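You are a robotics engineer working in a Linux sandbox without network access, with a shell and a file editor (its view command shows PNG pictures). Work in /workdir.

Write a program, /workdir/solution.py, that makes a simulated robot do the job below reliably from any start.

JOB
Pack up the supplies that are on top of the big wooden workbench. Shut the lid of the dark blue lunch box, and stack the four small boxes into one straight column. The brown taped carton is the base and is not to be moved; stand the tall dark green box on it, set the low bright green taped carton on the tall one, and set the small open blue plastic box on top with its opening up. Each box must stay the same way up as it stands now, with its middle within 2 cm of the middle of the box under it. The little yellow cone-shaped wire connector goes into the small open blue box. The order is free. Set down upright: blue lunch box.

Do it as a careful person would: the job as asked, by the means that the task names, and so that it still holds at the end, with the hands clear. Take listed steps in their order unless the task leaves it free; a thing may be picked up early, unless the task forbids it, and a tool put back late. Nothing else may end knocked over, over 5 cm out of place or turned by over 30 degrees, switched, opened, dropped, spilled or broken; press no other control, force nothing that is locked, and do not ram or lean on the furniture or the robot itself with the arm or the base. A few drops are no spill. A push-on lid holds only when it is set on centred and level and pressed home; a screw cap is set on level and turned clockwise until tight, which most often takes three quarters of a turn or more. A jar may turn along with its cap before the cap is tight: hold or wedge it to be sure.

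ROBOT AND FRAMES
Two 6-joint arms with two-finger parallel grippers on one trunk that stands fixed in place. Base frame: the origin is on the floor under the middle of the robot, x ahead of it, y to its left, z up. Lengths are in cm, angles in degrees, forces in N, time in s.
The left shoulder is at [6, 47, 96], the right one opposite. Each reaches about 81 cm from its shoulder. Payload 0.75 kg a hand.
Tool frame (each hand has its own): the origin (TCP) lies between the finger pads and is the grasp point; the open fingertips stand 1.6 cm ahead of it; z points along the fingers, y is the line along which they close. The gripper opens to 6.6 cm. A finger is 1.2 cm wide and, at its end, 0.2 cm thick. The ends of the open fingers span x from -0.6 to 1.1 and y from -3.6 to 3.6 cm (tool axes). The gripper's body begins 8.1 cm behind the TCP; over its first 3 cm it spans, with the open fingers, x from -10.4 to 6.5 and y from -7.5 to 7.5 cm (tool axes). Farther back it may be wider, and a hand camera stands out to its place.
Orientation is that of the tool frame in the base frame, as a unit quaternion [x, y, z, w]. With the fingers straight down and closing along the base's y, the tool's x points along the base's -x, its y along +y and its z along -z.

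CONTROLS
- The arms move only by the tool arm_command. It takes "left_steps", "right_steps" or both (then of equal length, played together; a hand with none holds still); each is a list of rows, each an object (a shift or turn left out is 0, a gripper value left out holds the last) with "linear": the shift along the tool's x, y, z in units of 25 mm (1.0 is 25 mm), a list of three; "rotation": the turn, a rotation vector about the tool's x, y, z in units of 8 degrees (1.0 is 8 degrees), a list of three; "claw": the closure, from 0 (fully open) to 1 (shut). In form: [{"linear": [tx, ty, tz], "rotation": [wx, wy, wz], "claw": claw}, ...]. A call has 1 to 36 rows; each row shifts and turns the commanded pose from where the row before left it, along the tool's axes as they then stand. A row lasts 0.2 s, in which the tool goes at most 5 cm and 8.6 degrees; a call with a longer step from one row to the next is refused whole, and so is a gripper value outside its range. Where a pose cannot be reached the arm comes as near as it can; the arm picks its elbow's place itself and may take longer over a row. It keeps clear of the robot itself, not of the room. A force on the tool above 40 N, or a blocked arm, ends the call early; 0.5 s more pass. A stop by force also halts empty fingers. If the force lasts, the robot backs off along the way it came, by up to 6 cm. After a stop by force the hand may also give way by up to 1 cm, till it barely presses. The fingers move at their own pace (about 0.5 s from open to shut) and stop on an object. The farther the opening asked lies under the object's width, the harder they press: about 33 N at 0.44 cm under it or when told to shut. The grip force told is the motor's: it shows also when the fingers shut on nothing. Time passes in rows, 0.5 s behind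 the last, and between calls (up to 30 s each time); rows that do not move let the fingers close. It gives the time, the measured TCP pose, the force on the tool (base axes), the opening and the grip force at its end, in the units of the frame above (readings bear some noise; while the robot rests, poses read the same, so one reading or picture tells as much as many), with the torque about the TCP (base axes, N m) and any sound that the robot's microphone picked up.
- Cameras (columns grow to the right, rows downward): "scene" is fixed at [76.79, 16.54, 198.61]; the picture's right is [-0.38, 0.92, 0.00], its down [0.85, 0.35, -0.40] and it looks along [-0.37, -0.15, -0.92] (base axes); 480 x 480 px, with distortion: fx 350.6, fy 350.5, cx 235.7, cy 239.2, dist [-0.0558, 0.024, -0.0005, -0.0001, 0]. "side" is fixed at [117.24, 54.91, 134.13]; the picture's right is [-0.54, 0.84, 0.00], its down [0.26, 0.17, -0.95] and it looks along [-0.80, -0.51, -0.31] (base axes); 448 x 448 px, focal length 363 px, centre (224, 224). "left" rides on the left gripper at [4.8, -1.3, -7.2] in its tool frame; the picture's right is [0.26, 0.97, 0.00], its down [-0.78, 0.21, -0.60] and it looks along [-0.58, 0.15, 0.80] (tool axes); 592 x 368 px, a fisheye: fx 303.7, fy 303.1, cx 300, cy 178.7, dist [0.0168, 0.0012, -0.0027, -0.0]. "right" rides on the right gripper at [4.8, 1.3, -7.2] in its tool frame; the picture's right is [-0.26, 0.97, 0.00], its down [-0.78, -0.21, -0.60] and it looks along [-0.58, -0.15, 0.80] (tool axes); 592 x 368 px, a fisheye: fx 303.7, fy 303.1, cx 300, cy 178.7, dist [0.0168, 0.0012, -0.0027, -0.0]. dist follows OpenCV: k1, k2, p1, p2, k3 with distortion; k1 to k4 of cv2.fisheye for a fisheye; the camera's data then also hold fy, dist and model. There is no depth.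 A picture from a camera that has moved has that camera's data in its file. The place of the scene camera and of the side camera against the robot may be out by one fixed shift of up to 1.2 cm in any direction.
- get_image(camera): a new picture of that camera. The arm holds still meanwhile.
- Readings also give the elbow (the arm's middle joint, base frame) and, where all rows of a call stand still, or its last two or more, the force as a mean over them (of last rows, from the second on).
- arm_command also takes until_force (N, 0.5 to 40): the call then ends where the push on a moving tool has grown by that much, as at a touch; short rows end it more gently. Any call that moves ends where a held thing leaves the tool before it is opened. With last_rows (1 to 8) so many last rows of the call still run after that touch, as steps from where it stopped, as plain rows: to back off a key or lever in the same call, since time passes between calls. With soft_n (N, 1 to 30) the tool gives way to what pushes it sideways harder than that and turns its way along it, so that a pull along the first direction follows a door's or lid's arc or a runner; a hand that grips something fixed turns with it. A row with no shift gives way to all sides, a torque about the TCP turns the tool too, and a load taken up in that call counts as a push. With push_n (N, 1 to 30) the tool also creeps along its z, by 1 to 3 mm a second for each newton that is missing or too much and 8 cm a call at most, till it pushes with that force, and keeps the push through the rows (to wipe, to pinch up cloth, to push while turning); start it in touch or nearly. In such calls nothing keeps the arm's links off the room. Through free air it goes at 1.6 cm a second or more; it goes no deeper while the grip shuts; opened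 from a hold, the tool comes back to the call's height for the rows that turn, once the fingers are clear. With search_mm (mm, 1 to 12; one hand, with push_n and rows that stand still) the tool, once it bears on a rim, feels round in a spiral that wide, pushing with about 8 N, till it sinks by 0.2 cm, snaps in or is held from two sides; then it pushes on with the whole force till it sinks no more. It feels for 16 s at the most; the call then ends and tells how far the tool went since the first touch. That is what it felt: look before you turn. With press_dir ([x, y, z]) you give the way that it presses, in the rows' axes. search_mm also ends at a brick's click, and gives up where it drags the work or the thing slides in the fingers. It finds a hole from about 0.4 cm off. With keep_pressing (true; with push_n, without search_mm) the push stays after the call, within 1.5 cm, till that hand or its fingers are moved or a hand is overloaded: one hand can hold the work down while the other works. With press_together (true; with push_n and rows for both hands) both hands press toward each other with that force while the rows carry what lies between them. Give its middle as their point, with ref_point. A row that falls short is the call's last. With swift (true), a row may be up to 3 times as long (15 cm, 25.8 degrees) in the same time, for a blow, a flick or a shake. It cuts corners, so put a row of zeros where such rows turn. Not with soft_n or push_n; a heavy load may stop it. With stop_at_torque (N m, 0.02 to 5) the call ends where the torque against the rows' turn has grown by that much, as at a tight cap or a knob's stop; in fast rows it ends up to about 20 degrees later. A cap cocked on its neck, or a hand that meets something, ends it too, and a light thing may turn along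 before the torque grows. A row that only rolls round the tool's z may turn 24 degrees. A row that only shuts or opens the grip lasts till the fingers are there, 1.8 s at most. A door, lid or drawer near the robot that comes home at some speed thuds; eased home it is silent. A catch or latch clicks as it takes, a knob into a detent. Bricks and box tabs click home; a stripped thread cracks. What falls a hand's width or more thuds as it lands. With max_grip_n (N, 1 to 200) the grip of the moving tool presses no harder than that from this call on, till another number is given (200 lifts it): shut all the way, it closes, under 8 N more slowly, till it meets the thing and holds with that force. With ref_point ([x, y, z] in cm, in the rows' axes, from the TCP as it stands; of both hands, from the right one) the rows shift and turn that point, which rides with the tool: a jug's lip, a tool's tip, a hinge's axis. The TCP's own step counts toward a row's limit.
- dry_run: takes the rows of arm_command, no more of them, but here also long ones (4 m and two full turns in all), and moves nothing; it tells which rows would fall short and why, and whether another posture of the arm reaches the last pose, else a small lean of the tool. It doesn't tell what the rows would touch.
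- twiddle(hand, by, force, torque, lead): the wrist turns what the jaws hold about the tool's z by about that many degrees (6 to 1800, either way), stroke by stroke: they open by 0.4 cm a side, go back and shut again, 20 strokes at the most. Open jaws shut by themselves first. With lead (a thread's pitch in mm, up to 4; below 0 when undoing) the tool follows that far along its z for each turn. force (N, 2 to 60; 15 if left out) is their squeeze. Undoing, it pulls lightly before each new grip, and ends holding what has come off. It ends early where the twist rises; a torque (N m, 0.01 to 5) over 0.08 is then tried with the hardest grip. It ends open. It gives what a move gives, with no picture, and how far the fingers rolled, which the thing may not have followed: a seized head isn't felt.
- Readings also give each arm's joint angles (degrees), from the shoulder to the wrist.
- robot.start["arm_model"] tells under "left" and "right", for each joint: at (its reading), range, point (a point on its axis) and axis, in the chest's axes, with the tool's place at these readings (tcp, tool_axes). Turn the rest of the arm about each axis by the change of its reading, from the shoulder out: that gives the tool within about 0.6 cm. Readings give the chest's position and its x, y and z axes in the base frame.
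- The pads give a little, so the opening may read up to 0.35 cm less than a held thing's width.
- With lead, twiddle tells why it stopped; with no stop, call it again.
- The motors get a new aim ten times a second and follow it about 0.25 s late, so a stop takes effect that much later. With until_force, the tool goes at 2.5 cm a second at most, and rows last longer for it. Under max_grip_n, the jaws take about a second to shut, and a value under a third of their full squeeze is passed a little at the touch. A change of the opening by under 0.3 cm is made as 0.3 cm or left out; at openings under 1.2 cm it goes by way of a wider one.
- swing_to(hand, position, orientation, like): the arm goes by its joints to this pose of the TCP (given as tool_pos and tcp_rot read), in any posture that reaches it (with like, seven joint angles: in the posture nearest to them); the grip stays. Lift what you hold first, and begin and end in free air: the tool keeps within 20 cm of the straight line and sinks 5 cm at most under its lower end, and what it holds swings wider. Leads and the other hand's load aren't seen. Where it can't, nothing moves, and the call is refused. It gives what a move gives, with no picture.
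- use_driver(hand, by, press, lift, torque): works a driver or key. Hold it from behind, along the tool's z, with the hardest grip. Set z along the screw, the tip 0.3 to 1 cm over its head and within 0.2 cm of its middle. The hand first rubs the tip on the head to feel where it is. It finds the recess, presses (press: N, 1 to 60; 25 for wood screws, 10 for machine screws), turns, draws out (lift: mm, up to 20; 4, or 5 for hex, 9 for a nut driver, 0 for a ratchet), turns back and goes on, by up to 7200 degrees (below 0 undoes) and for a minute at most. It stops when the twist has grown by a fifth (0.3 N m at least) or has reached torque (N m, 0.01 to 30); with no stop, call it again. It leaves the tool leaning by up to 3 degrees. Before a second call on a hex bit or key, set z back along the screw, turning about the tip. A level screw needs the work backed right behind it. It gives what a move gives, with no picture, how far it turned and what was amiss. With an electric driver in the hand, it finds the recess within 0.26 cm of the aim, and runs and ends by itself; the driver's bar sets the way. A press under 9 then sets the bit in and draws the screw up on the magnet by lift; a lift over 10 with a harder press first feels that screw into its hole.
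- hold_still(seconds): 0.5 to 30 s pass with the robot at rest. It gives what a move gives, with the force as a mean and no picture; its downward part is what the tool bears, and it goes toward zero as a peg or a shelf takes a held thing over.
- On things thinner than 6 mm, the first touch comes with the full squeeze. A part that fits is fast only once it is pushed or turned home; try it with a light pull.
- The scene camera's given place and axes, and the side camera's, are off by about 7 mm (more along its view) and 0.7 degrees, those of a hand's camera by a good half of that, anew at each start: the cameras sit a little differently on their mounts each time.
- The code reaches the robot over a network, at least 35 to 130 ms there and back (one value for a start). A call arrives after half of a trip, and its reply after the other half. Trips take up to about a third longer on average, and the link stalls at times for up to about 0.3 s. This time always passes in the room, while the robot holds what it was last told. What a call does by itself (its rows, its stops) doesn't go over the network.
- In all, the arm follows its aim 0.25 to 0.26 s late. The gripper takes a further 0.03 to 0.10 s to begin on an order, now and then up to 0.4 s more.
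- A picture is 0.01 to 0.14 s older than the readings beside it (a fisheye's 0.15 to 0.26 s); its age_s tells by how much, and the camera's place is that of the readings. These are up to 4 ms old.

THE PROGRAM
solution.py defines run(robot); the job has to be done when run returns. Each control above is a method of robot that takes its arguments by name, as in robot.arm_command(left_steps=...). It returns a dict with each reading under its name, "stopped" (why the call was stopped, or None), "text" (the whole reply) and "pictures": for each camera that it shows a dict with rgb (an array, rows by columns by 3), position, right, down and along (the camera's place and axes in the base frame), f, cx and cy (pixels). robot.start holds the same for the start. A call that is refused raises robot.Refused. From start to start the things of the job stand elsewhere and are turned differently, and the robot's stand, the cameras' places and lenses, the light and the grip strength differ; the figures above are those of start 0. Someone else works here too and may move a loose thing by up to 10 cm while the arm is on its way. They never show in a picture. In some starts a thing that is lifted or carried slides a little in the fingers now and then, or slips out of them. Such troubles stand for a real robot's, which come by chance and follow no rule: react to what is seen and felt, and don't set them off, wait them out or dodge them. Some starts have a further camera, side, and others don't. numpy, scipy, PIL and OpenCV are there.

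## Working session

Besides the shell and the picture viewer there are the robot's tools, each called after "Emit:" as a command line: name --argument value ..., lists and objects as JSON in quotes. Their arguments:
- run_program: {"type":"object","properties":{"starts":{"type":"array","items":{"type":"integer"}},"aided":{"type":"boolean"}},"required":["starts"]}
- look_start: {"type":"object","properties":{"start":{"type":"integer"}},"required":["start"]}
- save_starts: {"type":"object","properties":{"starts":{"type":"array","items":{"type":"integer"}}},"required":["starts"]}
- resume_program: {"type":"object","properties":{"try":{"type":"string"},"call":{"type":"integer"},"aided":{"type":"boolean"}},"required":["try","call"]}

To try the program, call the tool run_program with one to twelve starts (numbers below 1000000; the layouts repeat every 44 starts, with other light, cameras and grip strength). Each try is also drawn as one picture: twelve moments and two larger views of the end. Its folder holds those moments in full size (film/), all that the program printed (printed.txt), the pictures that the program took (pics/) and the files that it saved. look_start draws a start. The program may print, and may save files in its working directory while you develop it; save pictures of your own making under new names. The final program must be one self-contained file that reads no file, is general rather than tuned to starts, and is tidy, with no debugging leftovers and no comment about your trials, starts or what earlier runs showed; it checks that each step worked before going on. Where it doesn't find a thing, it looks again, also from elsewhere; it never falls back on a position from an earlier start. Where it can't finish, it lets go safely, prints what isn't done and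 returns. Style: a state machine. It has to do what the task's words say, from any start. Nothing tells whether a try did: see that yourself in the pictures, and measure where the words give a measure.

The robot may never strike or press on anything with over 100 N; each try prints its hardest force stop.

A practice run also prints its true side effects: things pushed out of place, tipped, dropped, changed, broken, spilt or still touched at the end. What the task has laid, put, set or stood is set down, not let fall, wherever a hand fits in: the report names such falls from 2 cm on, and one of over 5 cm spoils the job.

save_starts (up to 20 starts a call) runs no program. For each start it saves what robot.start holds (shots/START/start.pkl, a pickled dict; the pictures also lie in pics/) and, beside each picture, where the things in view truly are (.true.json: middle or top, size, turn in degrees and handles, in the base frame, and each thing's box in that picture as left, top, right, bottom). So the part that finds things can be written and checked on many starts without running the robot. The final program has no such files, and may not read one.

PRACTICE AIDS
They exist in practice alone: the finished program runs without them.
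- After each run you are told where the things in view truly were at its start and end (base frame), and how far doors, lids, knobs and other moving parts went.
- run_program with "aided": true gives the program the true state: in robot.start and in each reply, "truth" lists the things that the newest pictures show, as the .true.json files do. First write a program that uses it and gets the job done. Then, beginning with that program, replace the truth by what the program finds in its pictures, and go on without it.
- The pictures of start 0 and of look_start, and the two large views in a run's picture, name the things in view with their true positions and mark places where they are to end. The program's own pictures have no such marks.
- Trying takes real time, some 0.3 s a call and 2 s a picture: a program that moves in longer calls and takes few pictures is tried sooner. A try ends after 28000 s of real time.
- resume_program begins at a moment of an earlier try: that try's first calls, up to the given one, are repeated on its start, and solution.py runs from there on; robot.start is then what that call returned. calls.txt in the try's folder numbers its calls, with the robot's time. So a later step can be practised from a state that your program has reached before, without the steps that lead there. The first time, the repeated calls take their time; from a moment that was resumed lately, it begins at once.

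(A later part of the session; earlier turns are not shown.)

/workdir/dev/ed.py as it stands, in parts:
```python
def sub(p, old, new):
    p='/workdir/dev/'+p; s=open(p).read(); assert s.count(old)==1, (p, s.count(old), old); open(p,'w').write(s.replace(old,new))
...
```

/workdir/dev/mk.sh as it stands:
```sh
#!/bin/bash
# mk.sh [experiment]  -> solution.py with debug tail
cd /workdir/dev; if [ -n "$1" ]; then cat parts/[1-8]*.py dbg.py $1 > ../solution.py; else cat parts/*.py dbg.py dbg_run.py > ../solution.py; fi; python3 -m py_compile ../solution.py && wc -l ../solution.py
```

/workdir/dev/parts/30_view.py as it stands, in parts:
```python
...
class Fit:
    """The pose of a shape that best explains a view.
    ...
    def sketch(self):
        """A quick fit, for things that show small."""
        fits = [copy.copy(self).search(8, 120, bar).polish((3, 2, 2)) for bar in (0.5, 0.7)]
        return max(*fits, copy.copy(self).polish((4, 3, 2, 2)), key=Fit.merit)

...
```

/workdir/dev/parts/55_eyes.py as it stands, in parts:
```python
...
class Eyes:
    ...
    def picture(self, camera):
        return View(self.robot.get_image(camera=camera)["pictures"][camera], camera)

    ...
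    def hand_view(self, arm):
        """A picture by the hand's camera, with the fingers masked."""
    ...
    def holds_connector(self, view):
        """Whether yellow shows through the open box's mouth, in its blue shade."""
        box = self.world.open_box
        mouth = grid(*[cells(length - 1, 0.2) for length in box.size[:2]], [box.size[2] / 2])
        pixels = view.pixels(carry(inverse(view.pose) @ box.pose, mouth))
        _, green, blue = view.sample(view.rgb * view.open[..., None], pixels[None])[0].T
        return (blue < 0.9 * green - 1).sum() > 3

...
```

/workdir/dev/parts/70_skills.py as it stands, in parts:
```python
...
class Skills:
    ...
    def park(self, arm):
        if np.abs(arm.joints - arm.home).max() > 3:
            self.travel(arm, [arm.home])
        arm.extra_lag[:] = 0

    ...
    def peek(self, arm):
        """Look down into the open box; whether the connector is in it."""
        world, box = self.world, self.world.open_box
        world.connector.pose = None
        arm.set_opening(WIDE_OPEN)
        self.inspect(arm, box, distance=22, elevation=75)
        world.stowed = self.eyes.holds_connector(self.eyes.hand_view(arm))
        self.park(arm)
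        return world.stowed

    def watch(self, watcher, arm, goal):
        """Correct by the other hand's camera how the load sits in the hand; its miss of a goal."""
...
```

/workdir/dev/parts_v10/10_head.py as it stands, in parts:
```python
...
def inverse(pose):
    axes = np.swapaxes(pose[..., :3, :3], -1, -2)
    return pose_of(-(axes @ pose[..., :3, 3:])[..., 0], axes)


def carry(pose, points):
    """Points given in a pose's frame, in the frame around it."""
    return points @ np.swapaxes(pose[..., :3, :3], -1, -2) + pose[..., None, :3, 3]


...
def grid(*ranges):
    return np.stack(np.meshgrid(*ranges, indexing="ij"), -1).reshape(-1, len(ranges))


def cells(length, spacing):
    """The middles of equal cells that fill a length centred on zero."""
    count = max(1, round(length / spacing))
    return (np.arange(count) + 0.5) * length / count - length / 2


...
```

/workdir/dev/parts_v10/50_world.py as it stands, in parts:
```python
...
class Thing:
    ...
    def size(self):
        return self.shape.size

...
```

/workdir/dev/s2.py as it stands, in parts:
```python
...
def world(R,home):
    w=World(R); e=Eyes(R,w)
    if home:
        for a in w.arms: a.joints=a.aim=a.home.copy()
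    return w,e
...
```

View /workdir/dev/m1.png

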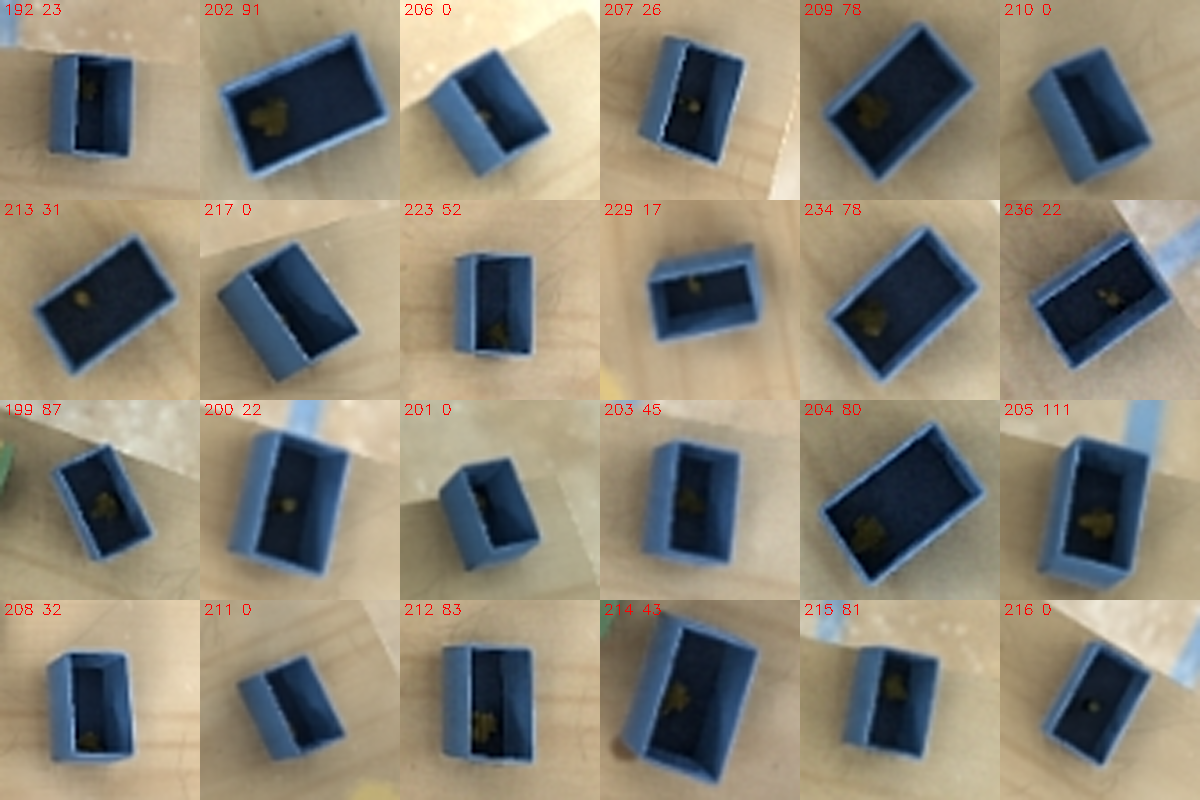

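```bash
cd /workdir/dev; cat > /tmp/e.py <<'EOF'
from ed import *
p='parts/70_skills.py'
sub(p,'''        """Look down into the open box; whether the connector is in it."""''','''        """Look down into the open box, by the hand's and the scene camera; whether the connector is in it."""''')
sub(p,'''        world.stowed = self.eyes.holds_connector(self.eyes.hand_view(arm))
        self.park(arm)
        return world.stowed
''','''        world.stowed = self.eyes.holds_connector(self.eyes.hand_view(arm))
        self.park(arm)
        world.stowed = world.stowed or self.eyes.holds_connector(self.eyes.picture("scene"))
        return world.stowed
''')
p='parts/55_eyes.py'
sub(p,'''        box = self.world.open_box
        mouth = grid(*[cells(length - 1, 0.2) for length in box.size[:2]], [box.size[2] / 2])
        pixels = view.pixels(carry(inverse(view.pose) @ box.pose, mouth))
''','''        box = self.world.open_box
        pose = box.pose if view.fisheye else Fit(view, box.shape, box.pose, [0.7, 0.7, 0, 0, 0, 5]).sketch().pose
        mouth = grid(*[cells(length - 1, 0.2) for length in box.size[:2]], [box.size[2] / 2])
        pixels = view.pixels(carry(inverse(view.pose) @ pose, mouth))
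''')
EOF
grep -n "PULL" -A60 ../runs/060_start212/log.txt | cut -c1-200 | grep -v "swing_to" | head -120
```

```text
257:===== PULL cpu 79
258-== left bright green carton pitch 40 [-3.33  0.56  1.18] gate 6.5 (array([60.29, 16.32, 92.  ]), -1) None
259-  #117 t271 l 2 [ 30.98  51.46 122.04] q [-10 -25  85   0 100   0] F [ 4 -1  5] w 6.6 0.0   
260-  #118 t276 l 20 [ 51.59  15.97 102.49] q [34 14 86  0 41 -2] F [ 5 -2  7] w 6.6 0.1   
261-    follow miss [-0.09  0.01 -0.01  0.08 -0.07 -0.19] dq [-0.04 -0.16  0.25 -0.03 -0.11  0.21] moved [-44.4  39.6   1.2   0.4 -59.4   1.7]
262-  #119 pic left
263-    crept [ 0.06 -0.03 -0.02 -0.02 -0.04  0.01]
264-    fit [9. 5. 4.] #119 f0.85 s1.00 o0.95 x1.1 pose [60.15  9.81 92.  ] yaw-0.7 lean0.0 cam [-0.33  0.23  0.02 -0.55  0.37  0.02]
265-    sight left bright green carton OK err [-0.18 -0.18  0.05 -1.12 -1.22 -1.51 -0.43  0.69  0.13] rel [-9.01  6.19 11.01] 
266-  #120 t280 l 2 [ 51.56  15.97 102.31] q [34 14 86  0 41 -2] F [ 1 -1  4] w 6.6 0.0   
267-  #121 t284 l 15 [52.33 13.25 97.61] q [ 38  18  96 -22  19  43] F [ 2 -2  6] w 6.6 0.0   
268-    follow miss [ 0.03  0.04  0.03  0.2  -0.16 -0.17] dq [ 0.05 -0.03  0.01  0.03 -0.02  0.31] moved [ -4.2   3.6   9.2  21.2 -21.6 -45.1]
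269-  #122 pic left
270-    crept [ 0.05 -0.    0.01  0.03 -0.04  0.02]
271-    fit [9. 5. 4.] #122 f0.82 s1.00 o0.95 x0.6 pose [60.15  9.81 92.  ] yaw-0.6 lean0.0 cam [-0.14 -0.2  -0.15 -0.23  0.1  -0.07]
272-    sight left bright green carton OK err [-0.3  -0.09  0.16 -1.21 -1.49 -1.67 -0.48  0.63  0.1 ] rel [-8.48  3.33  6.  ] 
273-  #123 t289 l 7 [53.29 12.98 96.94] q [ 38  20  94 -21  19  43] F [-14  10   0] w 6.6 0.1   
274-    follow miss [ 0.07  0.04 -0.01 -0.68  0.55  0.63] dq [ 0.14  0.07 -0.17 -0.82  0.13 -0.18] moved [ 0.3  2.  -1.8 -0.  -0.2  0. ]
275-  #124 pic left
276-    crept [ 0.06 -0.02  0.05 -0.03 -0.08  0.02]
277-    fit [9. 5. 4.] #124 f0.82 s1.00 o0.95 x0.3 pose [60.16  9.82 92.  ] yaw-0.7 lean0.0 cam [-0.02 -0.02 -0.06 -0.01 -0.   -0.01]
278-    sight left bright green carton OK err [-0.31 -0.07  0.17 -1.2  -1.52 -1.69 -0.5   0.62  0.05] rel [-7.51  3.02  5.32] 
279-  #125 t295 l 11 [57.61 10.28 93.98] q [ 37  31  82 -21  18  42] F [-15  12   6] w 6.6 0.1   
280-    follow miss [ 0.09 -0.18  1.14 -0.94 -0.92  0.12] dq [-0.1  -0.82 -0.23  0.45 -0.2  -0.73] moved [  0.7  11.7 -10.9  -0.3  -1.    1.7]
281-  #126 t296 l 6 [57.56 10.24 93.87] q [ 37  31  82 -20  18  41] F [-4  0 11] w 6.6 0.0   
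282-    follow miss [ 0.05 -0.22  1.03 -1.02 -0.67  0.06] dq [-0.09 -0.74 -0.24 -0.31 -0.18 -0.13] moved [ 0.1  0.8  0.2 -0.5  0.3  0.7]
283-  #127 t298 l 6 [57.57 10.24 93.85] q [ 38  31  82 -21  18  42] F [-9  7 11] w 6.6 0.0   
284-    follow miss [ 0.05 -0.22  1.01 -0.6  -0.94 -0.1 ] dq [-0.17 -0.7  -0.26  0.58 -0.11 -0.53] moved [0.1 0.7 0.2 0.  0.2 0.4]
285-!!!! something holds up the left arm
286-===== RECOVER cpu 88
287-  #128 t302 l 16 [53.43 12.77 98.39] q [ 38  19  92 -20  21  40] F [ 15 -12  -3] w 6.6 0.0   
288-    follow miss [-0.12  0.15 -0.24  0.96  0.21 -0.43] dq [ 0.03 -0.03  0.16 -0.41  0.52  1.22] moved [ -0.8 -11.8   9.6  -0.4   2.3   0.1]
289-  #129 t308 l 25 [ 30.89  51.63 122.05] q [-10 -25  85   0 100   0] F [ 1 -3 -8] w 6.6 0.1   
290-    follow miss [-0.3   0.19  0.12  0.52 -0.19  0.18] dq [ 0.19 -0.51  0.18  0.44  0.06  0.26] moved [ 48.2 -44.2  -7.2 -19.9  79.2  40.2]
291-===== SURVEY cpu 88
292-  #130 pic scene
293-    survey lunch box (array([ 53.32, -38.61,  92.15]), 0) 
294-    survey brown carton (array([57.32,  0.75, 93.  ]), -15) 
295-    survey tall dark green box (array([ 61.25, -10.14,  97.5 ]), 0) 
296-    survey bright green carton (array([61.07,  9.33, 92.  ]), 7) 
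297-    survey open blue box (array([61.58, 37.77, 93.5 ]), -1) 
298-    missing []
299-===== PLAN cpu 90
300-===== ALIGN cpu 90
301-  #131 t311 l 2 [ 30.86  51.63 122.11] q [-10 -26  85   0 100   0] F [ 2 -2 -6] w 6.6 0.1   
302-  #132 t314 l 12 [ 44.09  40.35 113.97] q [ 10 -14  96   0  67   1] F [2 1 9] w 6.6 0.1   
303-    follow miss [-0.04 -0.08 -0.09 -0.09  0.14  0.19] dq [-0.18  0.    0.13  0.11  0.   -0.42] moved [-20.1  11.3  10.6  -0.1 -33.5  -0.8]
304-  #133 pic left
305-    crept [ 0.06 -0.01  0.01  0.01 -0.05 -0.01]
306-    fit [9.5 5.7 7. ] #133 f0.96 s1.00 o1.00 x0.9 pose [61.58 37.77 93.5 ] yaw-1.2 lean0.0 cam [-0.12  0.12  0.55 -1.64 -1.07  1.13]
307-    sight left open blue box OK err [ 0.08 -0.14 -0.23 -0.69 -0.97 -1.38 -0.37  0.34  0.11] rel [-17.6    2.32  21.02] 
308-  #134 t318 l 13 [ 30.93  51.32 122.07] q [-10 -25  85   0 100   0] F [  1  -2 -10] w 6.6 0.1   
309-    follow miss [-0.26 -0.12  0.14  0.02 -0.09 -0.38] dq [-0.09 -0.39 -0.   -0.1   0.31  0.25] moved [ 20.1 -10.8 -10.7  -0.4  33.5   0.9]
310-  #135 t319 r 2 [ 30.56 -51.24 122.03] q [-10 -26  86   0 100   0] F [0 0 0] w 6.57 0.1   
311-  #136 t323 r 16 [ 43.23 -21.75 115.03] q [34 -4 84 -1 66  1] F [-8 -6 -4] w 6.57 0.0   
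312-    follow miss [ 0.03 -0.03  0.11 -0.11 -0.28 -0.19] dq [ 0.12 -0.04 -0.11 -0.42 -0.02  0.29] moved [ 44.4  22.5  -1.8  -0.7 -34.9   0.7]
313-  #137 pic right
314-    crept [-0.06 -0.04  0.02  0.    0.01 -0.03]
315-    fit [ 8.5  6.  15. ] #137 f0.85 s1.00 o0.98 x2.0 pose [ 61.25 -10.14  97.5 ] yaw-0.2 lean0.0 cam [-1.58 -0.88 -0.32  3.54  3.7  -1.13]
316-    sight right tall dark green box OK err [-0.05  0.01  0.15  3.88  0.85  2.13 -0.67 -1.72 -0.07] rel [-19.62 -12.6   17.23] 
317-  #138 t328 r 16 [ 30.95 -51.2  121.97] q [-10 -25  85   0 100   0] F [10  0 11] w 6.57 0.0   
--
320:===== PULL cpu 117
321-== left bright green carton pitch 30 [-0.45  3.8   1.66] gate 4.8 (array([60.33, 15.79, 92.  ]), 7) None
322-  #139 t354 l 2 [ 30.75  51.37 122.54] q [-10 -26  84   0 100   0] F [ 4 -2  4] w 6.6 0.0   
323-  #140 t359 l 22 [ 55.69  18.22 102.46] q [ 23  23  74  27  54 -48] F [-18   8  -5] w 6.6 0.1   
324-    follow miss [-0.05  0.05  0.09  0.04 -0.16 -0.16] dq [ 0.04 -0.19  0.15 -0.04  0.    0.27] moved [-32.9  48.6 -10.9 -27.1 -46.2  47.6]
325-  #141 pic left
326-    crept [-0.01 -0.03  0.02 -0.05  0.    0.01]
327-    fit [9. 5. 4.] #141 f0.88 s1.00 o0.94 x0.6 pose [61.08  9.33 92.  ] yaw6.8 lean0.0 cam [-0.26  0.1  -0.25 -0.27  0.27 -0.24]
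328-    sight left bright green carton OK err [ 0.03 -0.04 -0.19 -1.17 -0.85 -1.13 -0.53  0.59 -0.05] rel [-4.57  9.76 10.88] 
329-  #142 t365 l 2 [ 55.85  18.01 102.62] q [ 23  23  73  27  54 -48] F [-9  6  0] w 3.5 0.0   
330-  #143 t369 l 18 [57.31 16.72 96.27] q [ 22  25  94  78  28 -20] F [ 4 -1  5] w 3.5 0.0   
331-    follow miss [ 0.1   0.21 -0.12 -0.32  0.24  0.38] dq [ 0.26  0.1   0.17 -0.72  0.05  0.37] moved [  0.9   1.8  20.3 -49.6 -25.5 -28.4]
332-  #144 pic left
333-    crept [ 0.05 -0.    0.03 -0.03 -0.04  0.1 ]
334-    fit [9. 5. 4.] #144 f0.84 s0.80 o0.94 x1.1 pose [61.08  9.33 92.  ] yaw7.2 lean0.0 cam [-0.28 -0.07 -0.22  0.    0.94 -0.22]
335-    sight left bright green carton OK err [-0.2   0.1   0.19 -0.87 -0.63 -1.81 -0.46  0.7   0.18] rel [-3.1   8.47  4.35] 
336-  #145 t374 l 7 [58.17 15.76 96.  ] q [ 23  27  91  78  27 -21] F [-15   7   3] w 3.5 0.0   
337-    follow miss [ 0.1   0.04 -0.02  0.16 -0.22 -0.04] dq [ 0.06  0.12 -0.16  0.06 -0.04  0.21] moved [-1.1  1.8 -2.1 -0.4 -1.5  0.6]
338-  #146 t376 l 6 [57.95 15.61 95.98] q [ 23  27  91  78  27 -21] F [16 -6 -6] w 3.5 0.1   
339-    follow miss [-0.12 -0.11 -0.04 -0.14  0.21 -0.33] dq [-0.03  0.05 -0.01  0.02  0.37 -0.07] moved [-0.1 -0.1  0.2 -0.1  0.  -0.1]
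340-  #147 t378 l 5 [58.09 15.82 96.04] q [ 22  26  91  78  27 -20] F [ 5 -2 -7] w 3.5 0.0   
341-    follow miss [ 0.02  0.1   0.02  0.14  0.03 -0.07] dq [ 0.13 -0.04 -0.06  0.51  0.15 -0.34] moved [ 0.  -0.   0.  -0.  -0.4  0.1]
342-  #148 pic left
343-    crept [ 0.06  0.02  0.06  0.01 -0.12  0.06]
344-    fit [9. 5. 4.] #148 f0.82 s0.80 o0.94 x0.8 pose [61.09  9.34 92.  ] yaw6.7 lean0.0 cam [-0.09 -0.07  0.    0.13 -0.25  0.08]
345-    sight left bright green carton OK err [-0.19  0.08  0.12 -0.84 -0.8  -1.67 -0.63  0.59  0.12] rel [-2.6   7.42  4.15] 
346-  #149 t384 l 12 [60.77 12.64 93.64] q [ 25  35  82  76  25 -17] F [-16   7   3] w 3.5 0.1   
347-    follow miss [ 0.05  0.14  0.02  0.09 -0.23  0.42] dq [ 0.   -0.19  0.33 -0.48 -0.52  0.49] moved [ -2.2   8.7 -10.    2.   -1.1  -3.6]
348-  #150 t390 l 25 [60.01 18.08 93.41] q [ 19  31  91  89  31 -35] F [ 16 -10   5] w 3.68 4.8   
349-    follow miss [ 0.   -0.97  2.52 -1.56 -1.69 -0.44] dq [-0.82 -1.88 -0.75 -0.06  0.21 -1.07] moved [  6.9  -2.3  10.3 -13.1   5.1  18.8]
350-  #151 t392 l 12 [57.42 21.47 96.49] q [ 15  22  99  85  33 -32] F [17 -6 -6] w 3.5 0.1   
351-    follow miss [-0.   -0.01 -0.12  0.34  0.43 -0.17] dq [-0.    0.14 -0.33  1.35  0.08 -1.28] moved [ 3.2 -8.7  7.9  2.8  2.7 -1.3]
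352-  #152 t399 l 29 [ 31.04  51.49 122.3 ] q [-10 -25  84   0 100   0] F [  2  -1 -10] w 3.5 0.0   
353-    follow miss [-0.15  0.05  0.37 -0.14 -0.49  0.2 ] dq [ 0.38 -0.18 -0.56 -0.28  0.29  0.04] moved [ 25.4 -47.2 -14.   85.1  66.6 -32.4]
354-  #153 pic scene
355-    survey bright green carton (array([60.46, 14.88, 92.  ]), 0) 
356-    missing []
357-===== SURVEY cpu 126
358-  #154 pic scene
359-    survey lunch box (array([ 53.32, -38.61,  92.15]), 0) 
360-    survey brown carton (array([57.32,  0.75, 93.  ]), -15) 
361-    survey tall dark green box (array([ 61.25, -10.14,  97.5 ]), 0) 
362-    survey bright green carton (array([60.46, 14.88, 92.  ]), 0) 
363-    survey open blue box (array([61.58, 37.77, 93.5 ]), -1) 
364-    missing []
365-===== PLAN cpu 129
366-===== PICK cpu 130
367-== right tall dark green box pitch 16 [-1.12  0.    3.5 ] gate 6.9 (array([ 57.32,   0.75, 103.5 ]), 52) brown carton
368-  #155 t404 r 2 [ 30.57 -51.23 122.01] q [-10 -26  86   0 100   0] F [1 0 1] w 6.57 0.2   
369-  #156 t410 r 23 [ 49.8  -10.91 106.52] q [ 48  21  69 -29  61  42] F [-11 -15  -5] w 6.57 0.0   
370-    follow miss [ 0.    0.04  0.17  0.08 -0.02  0.02] dq [ 0.01  0.01 -0.32  0.09  0.21 -0.12] moved [ 58.   47.2 -16.5 -29.1 -39.6  42.7]
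371-  #157 pic right
372-    crept [-0.06 -0.01  0.02  0.04 -0.01 -0.01]
373-    fit [ 8.5  6.  15. ] #157 f0.98 s1.00 o0.94 x1.0 pose [ 61.25 -10.14  97.5 ] yaw-0.3 lean0.0 cam [ 0.34  0.23 -0.46 -0.59  0.17  0.51]
374-    sight right tall dark green box OK err [-0.07  0.2   0.3   3.91  0.82  1.48 -0.34 -1.48 -0.24] rel [-12.74  -1.92   7.75] 
375-  #158 t412 r 2 [ 49.8  -10.84 106.56] q [ 48  21  69 -29  61  42] F [ -9 -11  -3] w 6.57 0.0   
376-  #159 t417 r 23 [ 52.69  -7.82 104.8 ] q [ 55  27  83 -90  51 103] F [1 3 4] w 6.57 0.1   
377-    follow miss [-0.17  0.14 -0.01  0.2   0.14  0.43] dq [ 0.14 -0.23  0.31  0.   -0.37  0.18] moved [  6.5   6.4  14.3 -61.   -9.7  60.6]
```

```bash
cd /workdir/dev; sed -i 's/pose = box.pose if view.fisheye else Fit/pose = Fit/; s/Look down into the open box, by the hand.s and the scene camera; whether the connector is in it./Whether the connector is in the open box, by the hand'"'"'s camera or by the scene camera./' /tmp/e.py; PYTHONPATH=. python3 /tmp/e.py; awk 'length>110{print FILENAME": "FNR}' parts/*.py; grep -n "def peek" -A12 parts/70_skills.py; ./mk.sh
```

```text
187:    def peek(self, arm):
188-        """Whether the connector is in the open box, by the hand's camera or by the scene camera."""
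189-        world, box = self.world, self.world.open_box
190-        world.connector.pose = None
191-        arm.set_opening(WIDE_OPEN)
192-        self.inspect(arm, box, distance=22, elevation=75)
193-        world.stowed = self.eyes.holds_connector(self.eyes.hand_view(arm))
194-        self.park(arm)
195-        world.stowed = world.stowed or self.eyes.holds_connector(self.eyes.picture("scene"))
196-        return world.stowed
197-
198-    def watch(self, watcher, arm, goal):
199-        """Correct by the other hand's camera how the load sits in the hand; its miss of a goal."""
2349 ../solution.py
```

Emit:
run_program --starts '[255,256,243,218,219,220,221,222,224,225,226,227]'

```text
start 255: the program ran to its end; ended at 655 s after 347 calls; force stops 1, the hardest at 40 N; side effects: none; picture: runs/062_start255/film.png
truly, at the start (base frame, cm): lunch box lid middle [42.8, -49.0, 101.0], turned to 105.0 degrees (shut 0.0, open 105.0); screw box middle [67.1, -20.3, 97.5], turned 0.0 degrees; box of cabinet screws middle [61.5, -6.0, 93.0], turned 87.0 degrees; box of brads middle [48.4, 3.1, 92.0], turned 0.0 degrees; wall box middle [66.0, 30.2, 93.5], turned 0.0 degrees; wire connector middle [57.3, 5.0, 91.2], turned 21.0 degrees
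truly, at the end (base frame, cm): lunch box lid middle [54.3, -49.0, 96.7], turned to -0.0 degrees (shut 0.0, open 105.0); screw box middle [61.4, -6.1, 103.5], turned 59.0 degrees; box of cabinet screws middle [61.5, -6.0, 93.0], turned 87.0 degrees; box of brads middle [61.6, -6.4, 113.0], turned 42.0 degrees; wall box middle [61.8, -6.6, 118.5], turned -138.0 degrees; wire connector middle [58.7, -8.2, 116.6], turned 166.0 degrees; lunch box middle [54.0, -49.0, 92.2], turned 90.0 degrees
truly, parts that move: lunch box lid turns from 0 (shut) to 105 (open) degrees: 105 at the start, -0 to 105 on the way, -0 at the end; heat gun switch turns from 0 (shut) to 50 (open) degrees: -0 at the start, -0 to -0 on the way, -0 at the end; hanging cleat first screw slides from 0 (shut) to 18 (open) mm: 0 at the start, 0 to 0 on the way, 0 at the end
The job is done.

start 256: the program ran to its end; ended at 599 s after 294 calls; force stops 0; side effects: none; picture: runs/062_start256/film.png
truly, at the start (base frame, cm): lunch box lid middle [42.8, -39.0, 101.0], turned to 105.0 degrees (shut 0.0, open 105.0); screw box middle [61.5, -10.0, 97.5], turned 0.0 degrees; box of cabinet screws middle [57.5, 0.8, 93.0], turned 165.0 degrees; box of brads middle [60.3, 9.9, 92.0], turned 0.0 degrees; wall box middle [61.4, 37.8, 93.5], turned 0.0 degrees; wire connector middle [56.5, 32.3, 91.2], turned 96.0 degrees; lunch box middle [54.0, -39.0, 92.1], turned 90.0 degrees
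truly, at the end (base frame, cm): lunch box lid middle [54.2, -39.0, 96.7], turned to -0.0 degrees (shut 0.0, open 105.0); screw box middle [57.6, 0.7, 103.5], turned 30.0 degrees; box of cabinet screws middle [57.5, 0.8, 93.0], turned 165.0 degrees; box of brads middle [58.0, 1.1, 113.0], turned -38.0 degrees; wall box middle [58.0, 1.1, 118.5], turned -37.0 degrees; wire connector middle [59.5, -0.6, 116.0], turned 102.0 degrees; lunch box middle [53.9, -39.0, 92.2], turned 90.0 degrees
truly, parts that move: lunch box lid turns from 0 (shut) to 105 (open) degrees: 105 at the start, -0 to 105 on the way, -0 at the end; hanging cleat first screw slides from 0 (shut) to 18 (open) mm: 0 at the start, 0 to 0 on the way, 0 at the end; hanging cleat second screw slides from 0 (shut) to 18 (open) mm: 0 at the start, 0 to 0 on the way, 0 at the end; heat gun switch turns from 0 (shut) to 50 (open) degrees: -0 at the start, -0 to -0 on the way, -0 at the end
The job is done.

start 243: the program ran to its end; ended at 670 s after 374 calls; force stops 3, the hardest at 40 N; side effects: none; picture: runs/062_start243/film.png
truly, at the start (base frame, cm): lunch box lid middle [42.8, -49.0, 101.0], turned to 105.0 degrees (shut 0.0, open 105.0); screw box middle [56.7, -25.3, 97.5], turned 0.0 degrees; box of cabinet screws middle [66.2, -7.7, 93.0], turned 27.0 degrees; box of brads middle [53.2, 5.9, 92.0], turned 0.0 degrees; wall box middle [62.2, 13.5, 93.5], turned 0.0 degrees; wire connector middle [47.1, 25.9, 91.2], turned -93.0 degrees
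truly, at the end (base frame, cm): lunch box lid middle [54.1, -49.0, 96.7], turned to -0.0 degrees (shut 0.0, open 105.0); screw box middle [66.0, -7.7, 103.5], turned 19.0 degrees; box of cabinet screws middle [66.2, -7.7, 93.0], turned 27.0 degrees; box of brads middle [66.2, -8.0, 113.0], turned 32.0 degrees; wall box middle [66.4, -8.2, 118.5], turned 32.0 degrees; wire connector middle [67.0, -7.3, 116.0], turned 38.0 degrees; lunch box middle [53.8, -49.0, 92.2], turned 90.0 degrees
truly, parts that move: lunch box lid turns from 0 (shut) to 105 (open) degrees: 105 at the start, -0 to 105 on the way, -0 at the end; hanging cleat first screw slides from 0 (shut) to 18 (open) mm: 0 at the start, 0 to 0 on the way, 0 at the end; voltage pen power button slides from 0 (shut) to 3 (open) mm: -0 at the start, -0 to -0 on the way, -0 at the end
The job is done.

start 218: the program ran to its end; ended at 650 s after 343 calls; force stops 0; side effects: none; picture: runs/062_start218/film.png
truly, at the start (base frame, cm): lunch box lid middle [42.8, -29.0, 101.0], turned to 105.0 degrees (shut 0.0, open 105.0); screw box middle [57.3, -4.4, 97.5], turned 0.0 degrees; box of cabinet screws middle [65.4, 13.6, 93.0], turned -145.0 degrees; box of brads middle [49.6, 17.5, 92.0], turned 0.0 degrees; wall box middle [52.2, 35.1, 93.5], turned 0.0 degrees; wire connector middle [67.3, 31.8, 91.2], turned -6.0 degrees; lunch box middle [54.0, -29.0, 92.1], turned 90.0 degrees
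truly, at the end (base frame, cm): lunch box lid middle [54.5, -28.9, 96.7], turned to -0.0 degrees (shut 0.0, open 105.0); screw box middle [65.2, 13.2, 103.5], turned 177.0 degrees; box of cabinet screws middle [65.4, 13.6, 93.0], turned -145.0 degrees; box of brads middle [65.2, 13.7, 113.0], turned -26.0 degrees; wall box middle [65.2, 13.8, 118.5], turned -27.0 degrees; wire connector middle [66.2, 13.6, 116.0], turned 122.0 degrees; lunch box middle [54.2, -28.9, 92.2], turned 90.0 degrees
truly, parts that move: lunch box lid turns from 0 (shut) to 105 (open) degrees: 105 at the start, -0 to 105 on the way, -0 at the end; hanging cleat first screw slides from 0 (shut) to 18 (open) mm: 0 at the start, 0 to 0 on the way, 0 at the end; hanging cleat second screw slides from 0 (shut) to 18 (open) mm: 0 at the start, 0 to 0 on the way, 0 at the end; heat gun switch turns from 0 (shut) to 50 (open) degrees: -0 at the start, -0 to -0 on the way, -0 at the end; nailing block first nail slides from 0 (shut) to 25 (open) mm: 0 at the start, 0 to 0 on the way, 0 at the end
The job is done.

start 219: the program ran to its end; ended at 530 s after 310 calls; force stops 0; side effects: none; picture: runs/062_start219/film.png
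truly, at the start (base frame, cm): lunch box lid middle [42.8, -34.0, 101.0], turned to 105.0 degrees (shut 0.0, open 105.0); screw box middle [62.7, -4.7, 97.5], turned 0.0 degrees; box of cabinet screws middle [49.9, -4.9, 93.0], turned -5.0 degrees; box of brads middle [58.8, 14.3, 92.0], turned 0.0 degrees; wall box middle [57.4, 34.0, 93.5], turned 0.0 degrees; wire connector middle [57.2, 41.1, 91.2], turned -15.0 degrees; lunch box middle [54.0, -34.0, 92.1], turned 90.0 degrees
truly, at the end (base frame, cm): lunch box lid middle [54.2, -34.0, 96.7], turned to -0.0 degrees (shut 0.0, open 105.0); screw box middle [49.7, -4.7, 103.5], turned -4.0 degrees; box of cabinet screws middle [49.9, -4.9, 93.0], turned -5.0 degrees; box of brads middle [49.8, -4.5, 113.0], turned -41.0 degrees; wall box middle [49.7, -4.5, 118.5], turned -42.0 degrees; wire connector middle [52.6, -5.6, 116.0], turned -101.0 degrees; lunch box middle [53.9, -34.0, 92.2], turned 90.0 degrees
truly, parts that move: lunch box lid turns from 0 (shut) to 105 (open) degrees: 105 at the start, -0 to 105 on the way, -0 at the end; hanging cleat first screw slides from 0 (shut) to 18 (open) mm: 0 at the start, 0 to 0 on the way, 0 at the end; hanging cleat second screw slides from 0 (shut) to 18 (open) mm: 0 at the start, 0 to 0 on the way, 0 at the end
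The job is done.

start 220: the program ran to its end; ended at 821 s after 437 calls; force stops 0; side effects: none; picture: runs/062_start220/film.png
truly, at the start (base frame, cm): lunch box lid middle [42.8, -39.0, 101.0], turned to 105.0 degrees (shut 0.0, open 105.0); screw box middle [49.0, -18.6, 97.5], turned 0.0 degrees; box of cabinet screws middle [64.9, -6.8, 93.0], turned -127.0 degrees; box of brads middle [66.4, 12.7, 92.0], turned 0.0 degrees; wall box middle [60.7, 43.8, 93.5], turned 0.0 degrees; wire connector middle [62.1, 24.6, 91.2], turned 125.0 degrees; lunch box middle [54.0, -39.0, 92.1], turned 90.0 degrees
truly, at the end (base frame, cm): lunch box lid middle [54.0, -39.0, 96.7], turned to -0.0 degrees (shut 0.0, open 105.0); screw box middle [64.7, -6.7, 103.5], turned 46.0 degrees; box of cabinet screws middle [64.9, -6.8, 93.0], turned -127.0 degrees; box of brads middle [64.8, -6.9, 113.0], turned 38.0 degrees; wall box middle [64.7, -6.9, 118.5], turned -141.0 degrees; wire connector middle [66.5, -7.0, 116.0], turned -154.0 degrees; lunch box middle [53.7, -39.0, 92.2], turned 90.0 degrees
truly, parts that move: lunch box lid turns from 0 (shut) to 105 (open) degrees: 105 at the start, -0 to 105 on the way, -0 at the end; hanging cleat first screw slides from 0 (shut) to 18 (open) mm: 0 at the start, 0 to 0 on the way, 0 at the end; hanging cleat second screw slides from 0 (shut) to 18 (open) mm: 0 at the start, 0 to 0 on the way, 0 at the end; heat gun switch turns from 0 (shut) to 50 (open) degrees: -0 at the start, -0 to -0 on the way, -0 at the end; voltage pen power button slides from 0 (shut) to 3 (open) mm: -0 at the start, -0 to -0 on the way, -0 at the end
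PICK: the bright green carton does not show in front of the fingers
The job is done.

start 221: the program ran to its end; ended at 592 s after 287 calls; force stops 0; side effects: none; picture: runs/062_start221/film.png
truly, at the start (base frame, cm): lunch box lid middle [42.8, -39.0, 101.0], turned to 105.0 degrees (shut 0.0, open 105.0); screw box middle [64.2, -8.0, 97.5], turned 0.0 degrees; box of cabinet screws middle [51.0, 1.8, 93.0], turned 46.0 degrees; box of brads middle [50.3, 21.8, 92.0], turned 0.0 degrees; wall box middle [55.3, 29.2, 93.5], turned 0.0 degrees; wire connector middle [65.2, 20.6, 91.2], turned 71.0 degrees; lunch box middle [54.0, -39.0, 92.1], turned 90.0 degrees
truly, at the end (base frame, cm): lunch box lid middle [54.3, -39.0, 96.7], turned to -0.0 degrees (shut 0.0, open 105.0); screw box middle [50.9, 1.7, 103.5], turned 61.0 degrees; box of cabinet screws middle [51.0, 1.8, 93.0], turned 46.0 degrees; box of brads middle [51.2, 2.1, 113.0], turned -81.0 degrees; wall box middle [51.1, 2.1, 118.5], turned -58.0 degrees; wire connector middle [50.7, 3.8, 116.0], turned -91.0 degrees; lunch box middle [54.0, -39.0, 92.1], turned 90.0 degrees
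truly, parts that move: lunch box lid turns from 0 (shut) to 105 (open) degrees: 105 at the start, -0 to 105 on the way, -0 at the end; hanging cleat first screw slides from 0 (shut) to 18 (open) mm: 0 at the start, 0 to 0 on the way, 0 at the end; hanging cleat second screw slides from 0 (shut) to 18 (open) mm: 0 at the start, 0 to 0 on the way, 0 at the end; voltage pen power button slides from 0 (shut) to 3 (open) mm: -0 at the start, -0 to -0 on the way, -0 at the end; heat gun switch turns from 0 (shut) to 50 (open) degrees: -0 at the start, -0 to -0 on the way, -0 at the end
PICK: the bright green carton does not show in front of the fingers
The job is done.

start 222: the program ran to its end; ended at 487 s after 227 calls; force stops 0; side effects: none; picture: runs/062_start222/film.png
truly, at the start (base frame, cm): lunch box lid middle [42.8, -39.0, 101.0], turned to 105.0 degrees (shut 0.0, open 105.0); screw box middle [64.0, -22.9, 97.5], turned 0.0 degrees; box of cabinet screws middle [50.0, 2.3, 93.0], turned -33.0 degrees; box of brads middle [61.4, 16.5, 92.0], turned 0.0 degrees; wall box middle [64.9, 39.6, 93.5], turned 0.0 degrees; wire connector middle [62.4, 31.1, 91.2], turned -78.0 degrees
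truly, at the end (base frame, cm): lunch box lid middle [54.4, -39.0, 96.7], turned to -0.0 degrees (shut 0.0, open 105.0); screw box middle [49.8, 2.5, 103.5], turned 13.0 degrees; box of cabinet screws middle [50.0, 2.3, 93.0], turned -33.0 degrees; box of brads middle [49.8, 2.7, 113.0], turned -18.0 degrees; wall box middle [50.0, 3.2, 118.5], turned -25.0 degrees; wire connector middle [52.1, 2.0, 116.6], turned -77.0 degrees; lunch box middle [54.2, -39.0, 92.2], turned 90.0 degrees
truly, parts that move: lunch box lid turns from 0 (shut) to 105 (open) degrees: 105 at the start, -0 to 105 on the way, -0 at the end; hanging cleat second screw slides from 0 (shut) to 18 (open) mm: 0 at the start, 0 to 0 on the way, 0 at the end; heat gun switch turns from 0 (shut) to 50 (open) degrees: -0 at the start, -0 to -0 on the way, -0 at the end; hanging cleat first screw slides from 0 (shut) to 18 (open) mm: 0 at the start, 0 to 0 on the way, 0 at the end
The job is done.

start 224: the program ran to its end; ended at 849 s after 447 calls; force stops 0; side effects: none; picture: runs/062_start224/film.png
truly, at the start (base frame, cm): lunch box lid middle [42.8, -39.0, 101.0], turned to 105.0 degrees (shut 0.0, open 105.0); screw box middle [63.9, -10.2, 97.5], turned 0.0 degrees; box of cabinet screws middle [52.0, -11.8, 93.0], turned -118.0 degrees; box of brads middle [60.8, 7.6, 92.0], turned 0.0 degrees; wall box middle [66.8, 34.6, 93.5], turned 0.0 degrees; wire connector middle [65.2, 20.4, 91.2], turned 21.0 degrees
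truly, at the end (base frame, cm): lunch box lid middle [54.1, -38.9, 96.7], turned to -0.0 degrees (shut 0.0, open 105.0); screw box middle [52.1, -11.8, 103.5], turned 61.0 degrees; box of cabinet screws middle [52.0, -11.8, 93.0], turned -118.0 degrees; box of brads middle [52.0, -12.0, 113.0], turned 61.0 degrees; wall box middle [52.0, -12.1, 118.5], turned 61.0 degrees; wire connector middle [53.0, -12.7, 116.0], turned 63.0 degrees; lunch box middle [53.8, -38.9, 92.2], turned 90.0 degrees
truly, parts that move: lunch box lid turns from 0 (shut) to 105 (open) degrees: 105 at the start, -0 to 105 on the way, -0 at the end; hanging cleat first screw slides from 0 (shut) to 18 (open) mm: 0 at the start, 0 to 0 on the way, 0 at the end; hanging cleat second screw slides from 0 (shut) to 18 (open) mm: 0 at the start, 0 to 0 on the way, 0 at the end; voltage pen power button slides from 0 (shut) to 3 (open) mm: -0 at the start, -0 to -0 on the way, -0 at the end; heat gun switch turns from 0 (shut) to 50 (open) degrees: -0 at the start, -0 to -0 on the way, -0 at the end
The job is done.

start 225: the program ran to its end; ended at 774 s after 417 calls; force stops 0; side effects: none; picture: runs/062_start225/film.png
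truly, at the start (base frame, cm): lunch box lid middle [47.8, -34.0, 101.0], turned to 105.0 degrees (shut 0.0, open 105.0); screw box middle [58.5, -3.6, 97.5], turned 0.0 degrees; box of cabinet screws middle [57.4, 7.9, 93.0], turned 112.0 degrees; box of brads middle [69.3, 9.7, 92.0], turned 0.0 degrees; wall box middle [66.7, 42.8, 93.5], turned 0.0 degrees; wire connector middle [58.8, 26.2, 91.2], turned 49.0 degrees; lunch box middle [59.0, -34.0, 92.1], turned 90.0 degrees
truly, at the end (base frame, cm): lunch box lid middle [59.4, -34.0, 96.7], turned to -0.0 degrees (shut 0.0, open 105.0); screw box middle [56.9, 7.8, 103.5], turned 46.0 degrees; box of cabinet screws middle [57.4, 7.9, 93.0], turned 112.0 degrees; box of brads middle [56.9, 8.0, 113.0], turned -14.0 degrees; wall box middle [56.7, 7.8, 118.5], turned -22.0 degrees; wire connector middle [58.6, 7.0, 116.6], turned -13.0 degrees
truly, parts that move: lunch box lid turns from 0 (shut) to 105 (open) degrees: 105 at the start, -0 to 105 on the way, -0 at the end; hanging cleat first screw slides from 0 (shut) to 18 (open) mm: 0 at the start, 0 to 0 on the way, 0 at the end; hanging cleat second screw slides from 0 (shut) to 18 (open) mm: 0 at the start, 0 to 0 on the way, 0 at the end; heat gun switch turns from 0 (shut) to 50 (open) degrees: -0 at the start, -0 to -0 on the way, -0 at the end; voltage pen power button slides from 0 (shut) to 3 (open) mm: -0 at the start, -0 to -0 on the way, -0 at the end
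The job is done.

start 226: the program ran to its end; ended at 635 s after 315 calls; force stops 0; side effects: none; picture: runs/062_start226/film.png
truly, at the start (base frame, cm): lunch box lid middle [42.8, -49.0, 101.0], turned to 105.0 degrees (shut 0.0, open 105.0); screw box middle [48.3, -26.8, 97.5], turned 0.0 degrees; box of cabinet screws middle [61.7, -14.1, 93.0], turned -120.0 degrees; box of brads middle [59.5, -1.6, 92.0], turned 0.0 degrees; wall box middle [57.8, 29.9, 93.5], turned 0.0 degrees; wire connector middle [51.0, 10.0, 91.2], turned 176.0 degrees
truly, at the end (base frame, cm): lunch box lid middle [54.2, -49.0, 96.7], turned to -0.0 degrees (shut 0.0, open 105.0); screw box middle [61.2, -14.0, 103.5], turned 63.0 degrees; box of cabinet screws middle [61.7, -14.1, 93.0], turned -120.0 degrees; box of brads middle [61.4, -14.4, 113.0], turned 53.0 degrees; wall box middle [61.5, -14.6, 118.5], turned -134.0 degrees; wire connector middle [61.5, -15.4, 116.6], turned 24.0 degrees; lunch box middle [54.0, -49.0, 92.2], turned 90.0 degrees
truly, parts that move: lunch box lid turns from 0 (shut) to 105 (open) degrees: 105 at the start, -0 to 105 on the way, -0 at the end; hanging cleat second screw slides from 0 (shut) to 18 (open) mm: 0 at the start, 0 to 0 on the way, 0 at the end; heat gun switch turns from 0 (shut) to 50 (open) degrees: -0 at the start, -0 to -0 on the way, -0 at the end
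The job is done.

start 227: the program ran to its end; ended at 521 s after 261 calls; force stops 0; side effects: none; picture: runs/062_start227/film.png
truly, at the start (base frame, cm): lunch box lid middle [42.8, -39.0, 101.0], turned to 105.0 degrees (shut 0.0, open 105.0); screw box middle [62.2, -20.8, 97.5], turned 0.0 degrees; box of cabinet screws middle [59.4, -1.7, 93.0], turned -163.0 degrees; box of brads middle [48.4, 15.1, 92.0], turned 0.0 degrees; wall box middle [59.1, 39.7, 93.5], turned 0.0 degrees; wire connector middle [59.3, 18.3, 91.2], turned -75.0 degrees
truly, at the end (base frame, cm): lunch box lid middle [54.1, -39.0, 96.7], turned to -0.0 degrees (shut 0.0, open 105.0); screw box middle [59.2, -1.8, 103.5], turned 24.0 degrees; box of cabinet screws middle [59.4, -1.7, 93.0], turned -163.0 degrees; box of brads middle [59.5, -1.7, 113.0], turned -44.0 degrees; wall box middle [59.8, -1.4, 118.5], turned -44.0 degrees; wire connector middle [59.9, 0.0, 116.6], turned 10.0 degrees; lunch box middle [53.8, -39.0, 92.2], turned 90.0 degrees
truly, parts that move: lunch box lid turns from 0 (shut) to 105 (open) degrees: 105 at the start, -0 to 105 on the way, -0 at the end; hanging cleat first screw slides from 0 (shut) to 18 (open) mm: 0 at the start, 0 to 0 on the way, 0 at the end; hanging cleat second screw slides from 0 (shut) to 18 (open) mm: 0 at the start, 0 to 0 on the way, 0 at the end; heat gun switch turns from 0 (shut) to 50 (open) degrees: -0 at the start, -0 to -0 on the way, -0 at the end
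The job is done.
```

```bash
cd /workdir/dev; cp -r parts parts_v11; cat parts/*.py > final_v5.py; for d in ../runs/062_start*; do echo "$(basename $d): $(grep 'fit \[2.6' $d/log.txt | awk '{for(i=1;i<=NF;i++) if($i~/^#/) k[$i]=$(i+1)" "$(i+3); } END{for(x in k) printf "%s %s | ",x,k[x]}') FAILS $(grep -c 'FAIL' $d/log.txt)"; done; grep -n -B14 -A12 "does not show in front" ../runs/062_start220/log.txt | cut -c1-190;  grep -n -B8 -A12 "does not show in front" ../runs/062_start221/log.txt | cut -c1-190
```

```text
062_start218: #15 f0.83 o0.94 | #26 f0.78 o0.98 |  FAILS 0
062_start219: #16 f0.83 o0.99 | #29 f0.82 o0.99 |  FAILS 0
062_start220: #173 f0.86 o0.96 | #165 f0.83 o0.93 | #24 f0.86 o0.98 |  FAILS 2
062_start221: #11 f0.84 o0.98 | #19 f0.89 o0.99 | #112 f0.84 o0.99 | #104 f0.85 o0.99 |  FAILS 1
062_start222: #30 f0.84 o0.99 | #22 f0.81 o0.90 | #17 f0.82 o0.90 |  FAILS 1
062_start224: #33 f0.86 o0.99 | #17 f0.82 o0.93 |  FAILS 1
062_start225: #29 f0.84 o0.95 |  FAILS 1
062_start226: #21 f0.87 o0.99 | #13 f0.86 o0.99 |  FAILS 0
062_start227: #25 f0.85 o0.95 | #17 f0.84 o0.96 |  FAILS 0
062_start243: #21 f0.82 o0.98 | #13 f0.81 o0.96 |  FAILS 0
062_start255: #21 f0.77 o1.00 | #13 f0.86 o0.99 |  FAILS 0
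062_start256: #17 f0.78 o0.96 | #28 f0.83 o0.98 |  FAILS 0
310-  #152 t299 l 2 [ 30.94  51.36 121.92] q [-10 -25  85   0 100   0] F [8 2 5] w 6.6 0.0   
311-  #153 t304 l 24 [ 54.53  12.83 104.33] q [ 43  24  69 -31  53  46] F [-16  16  -5] w 6.6 0.0   
312-    follow miss [ 0.02  0.1   0.34 -0.14 -0.31  0.13] dq [ 0.05 -0.31 -0.01  0.15  0.03 -0.1 ] moved [-53.2  49.9 -15.6  30.8 -47.3 -46.3]
313-  #154 pic left
314-    crept [ 0.01  0.02  0.08 -0.03 -0.04  0.  ]
315-    fit [9. 5. 4.] #154 f0.89 s0.99 o0.94 x0.5 pose [66.58 12.2  92.  ] yaw-0.4 lean0.0 cam [-0.04 -0.17 -0.05 -0.3   0.14  0.27]
316-    sight left bright green carton OK err [ 0.35  0.14  0.15 -2.57  2.04 -0.99  1.17  0.4   0.27] rel [-11.44   1.39  11.75] 
317-  #155 t307 l 2 [ 54.55  12.78 104.39] q [ 43  24  69 -31  53  46] F [-12  12  -4] w 6.6 0.0   
318-  #156 t310 l 14 [58.21 10.74 97.98] q [ 45  33  76 -65  40  82] F [ 1 -1  5] w 6.6 0.1   
319-    follow miss [-0.15 -0.11  0.04 -0.09  0.36 -0.19] dq [-0.09 -0.17 -0.   -0.74 -0.01  0.64] moved [ -2.1   8.7   6.9  35.5 -13.7 -36.5]
320-  #157 pic left
321-    crept [ 0.    0.01  0.08 -0.06 -0.04  0.02]
322-    fit [9. 5. 4.] #157 f0.01 s0.98 o0.02 x0.9 pose [66.58 12.21 92.  ] yaw-0.4 lean0.0 cam [-0.16 -0.19 -0.44 -0.06  0.43 -0.41]
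323-    sight left bright green carton FAIL err [ 0.35  0.14  0.15 -2.57  2.04 -0.99  1.17  0.4   0.27] rel [-7.33 -0.09  5.52] 
324:!!!! the bright green carton does not show in front of the fingers
325-===== RECOVER cpu 55
326-  #158 t321 l 32 [ 31.08  51.38 121.92] q [-10 -25  85   0 100   0] F [12  0 12] w 6.6 0.0   
327-    follow miss [-0.11 -0.06 -0.01 -0.01  0.14 -0.1 ] dq [-0.1  -0.12  0.07  0.01  0.19 -0.  ] moved [ 55.2 -57.8   8.7 -65.4  60.5  82.2]
328-===== SURVEY cpu 55
329-  #159 pic scene
330-    survey lunch box (array([ 53.86, -38.75,  92.15]), -1) 
331-    survey brown carton (array([64.94, -7.18, 93.  ]), 52) 
332-    survey tall dark green box (array([ 64.86,  -7.17, 103.5 ]), 45) 
333-    survey bright green carton (array([66.35, 19.99, 92.  ]), 2) 
334-    survey open blue box (array([61.29, 43.23, 93.5 ]), 0) 
335-    missing []
336-===== PLAN cpu 57
198-    sight left bright green carton OK err [-0.01  0.18 -0.09  2.77  0.45  0.3  -0.51 -0.88  0.13] rel [-10.63  -0.81  11.33] 
199-  #93 t213 l 2 [ 39.37  21.23 102.61] q [ 52  -2 107 -38  58  75] F [-1  0  5] w 6.6 0.1   
200-  #94 t217 l 18 [41.3  22.69 95.65] q [ 54   4 128 -86  44 122] F [ 2 -1  6] w 6.6 0.1   
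201-    follow miss [-0.03 -0.01 -0.1  -0.33  0.44 -0.24] dq [ 0.19 -0.16  0.14 -0.15 -0.68  0.04] moved [ -2.    5.5  20.8  49.1 -12.5 -47.5]
202-  #95 pic left
203-    crept [ 0.05  0.01  0.09 -0.02 -0.07 -0.01]
204-    fit [9. 5. 4.] #95 f0.57 s0.86 o0.37 x7.6 pose [50.1  21.48 92.  ] yaw0.6 lean0.0 cam [ 0.36  4.56 -1.35  1.18  1.87  5.05]
205-    sight left bright green carton FAIL err [-0.01  0.18 -0.09  2.77  0.45  0.3  -0.51 -0.88  0.13] rel [-8.94  0.    4.37] 
206:!!!! the bright green carton does not show in front of the fingers
207-===== RECOVER cpu 52
208-  #96 t230 l 36 [ 30.95  51.41 122.13] q [-10 -25  85   0 100   0] F [ 4 -1 -4] w 6.6 0.0   
209-  #97 t230 l 2 [ 30.88  51.43 122.22] q [-10 -25  85   0 100   0] F [ 7 -1  5] w 6.6 0.0   
210-    follow miss [-0.31 -0.01  0.28 -0.16 -0.32 -0.02] dq [ 0.35 -0.43 -0.25 -0.33  0.39  0.24] moved [ 63.5 -28.5 -42.8 -86.5  55.6 122.1]
211-===== SURVEY cpu 53
212-  #98 pic scene
213-    survey lunch box (array([ 54.01, -38.76,  92.15]), 0) 
214-    survey brown carton (array([50.95,  1.71, 93.  ]), -134) 
215-    survey tall dark green box (array([ 51.02,   1.62, 103.5 ]), 61) 
216-    survey bright green carton (array([54.58, 13.91, 92.  ]), -2) 
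217-    survey open blue box (array([55.09, 29.16, 93.5 ]), 1) 
218-    survey wire connector (array([64.99, 20.55, 91.2 ]), 65) 
```

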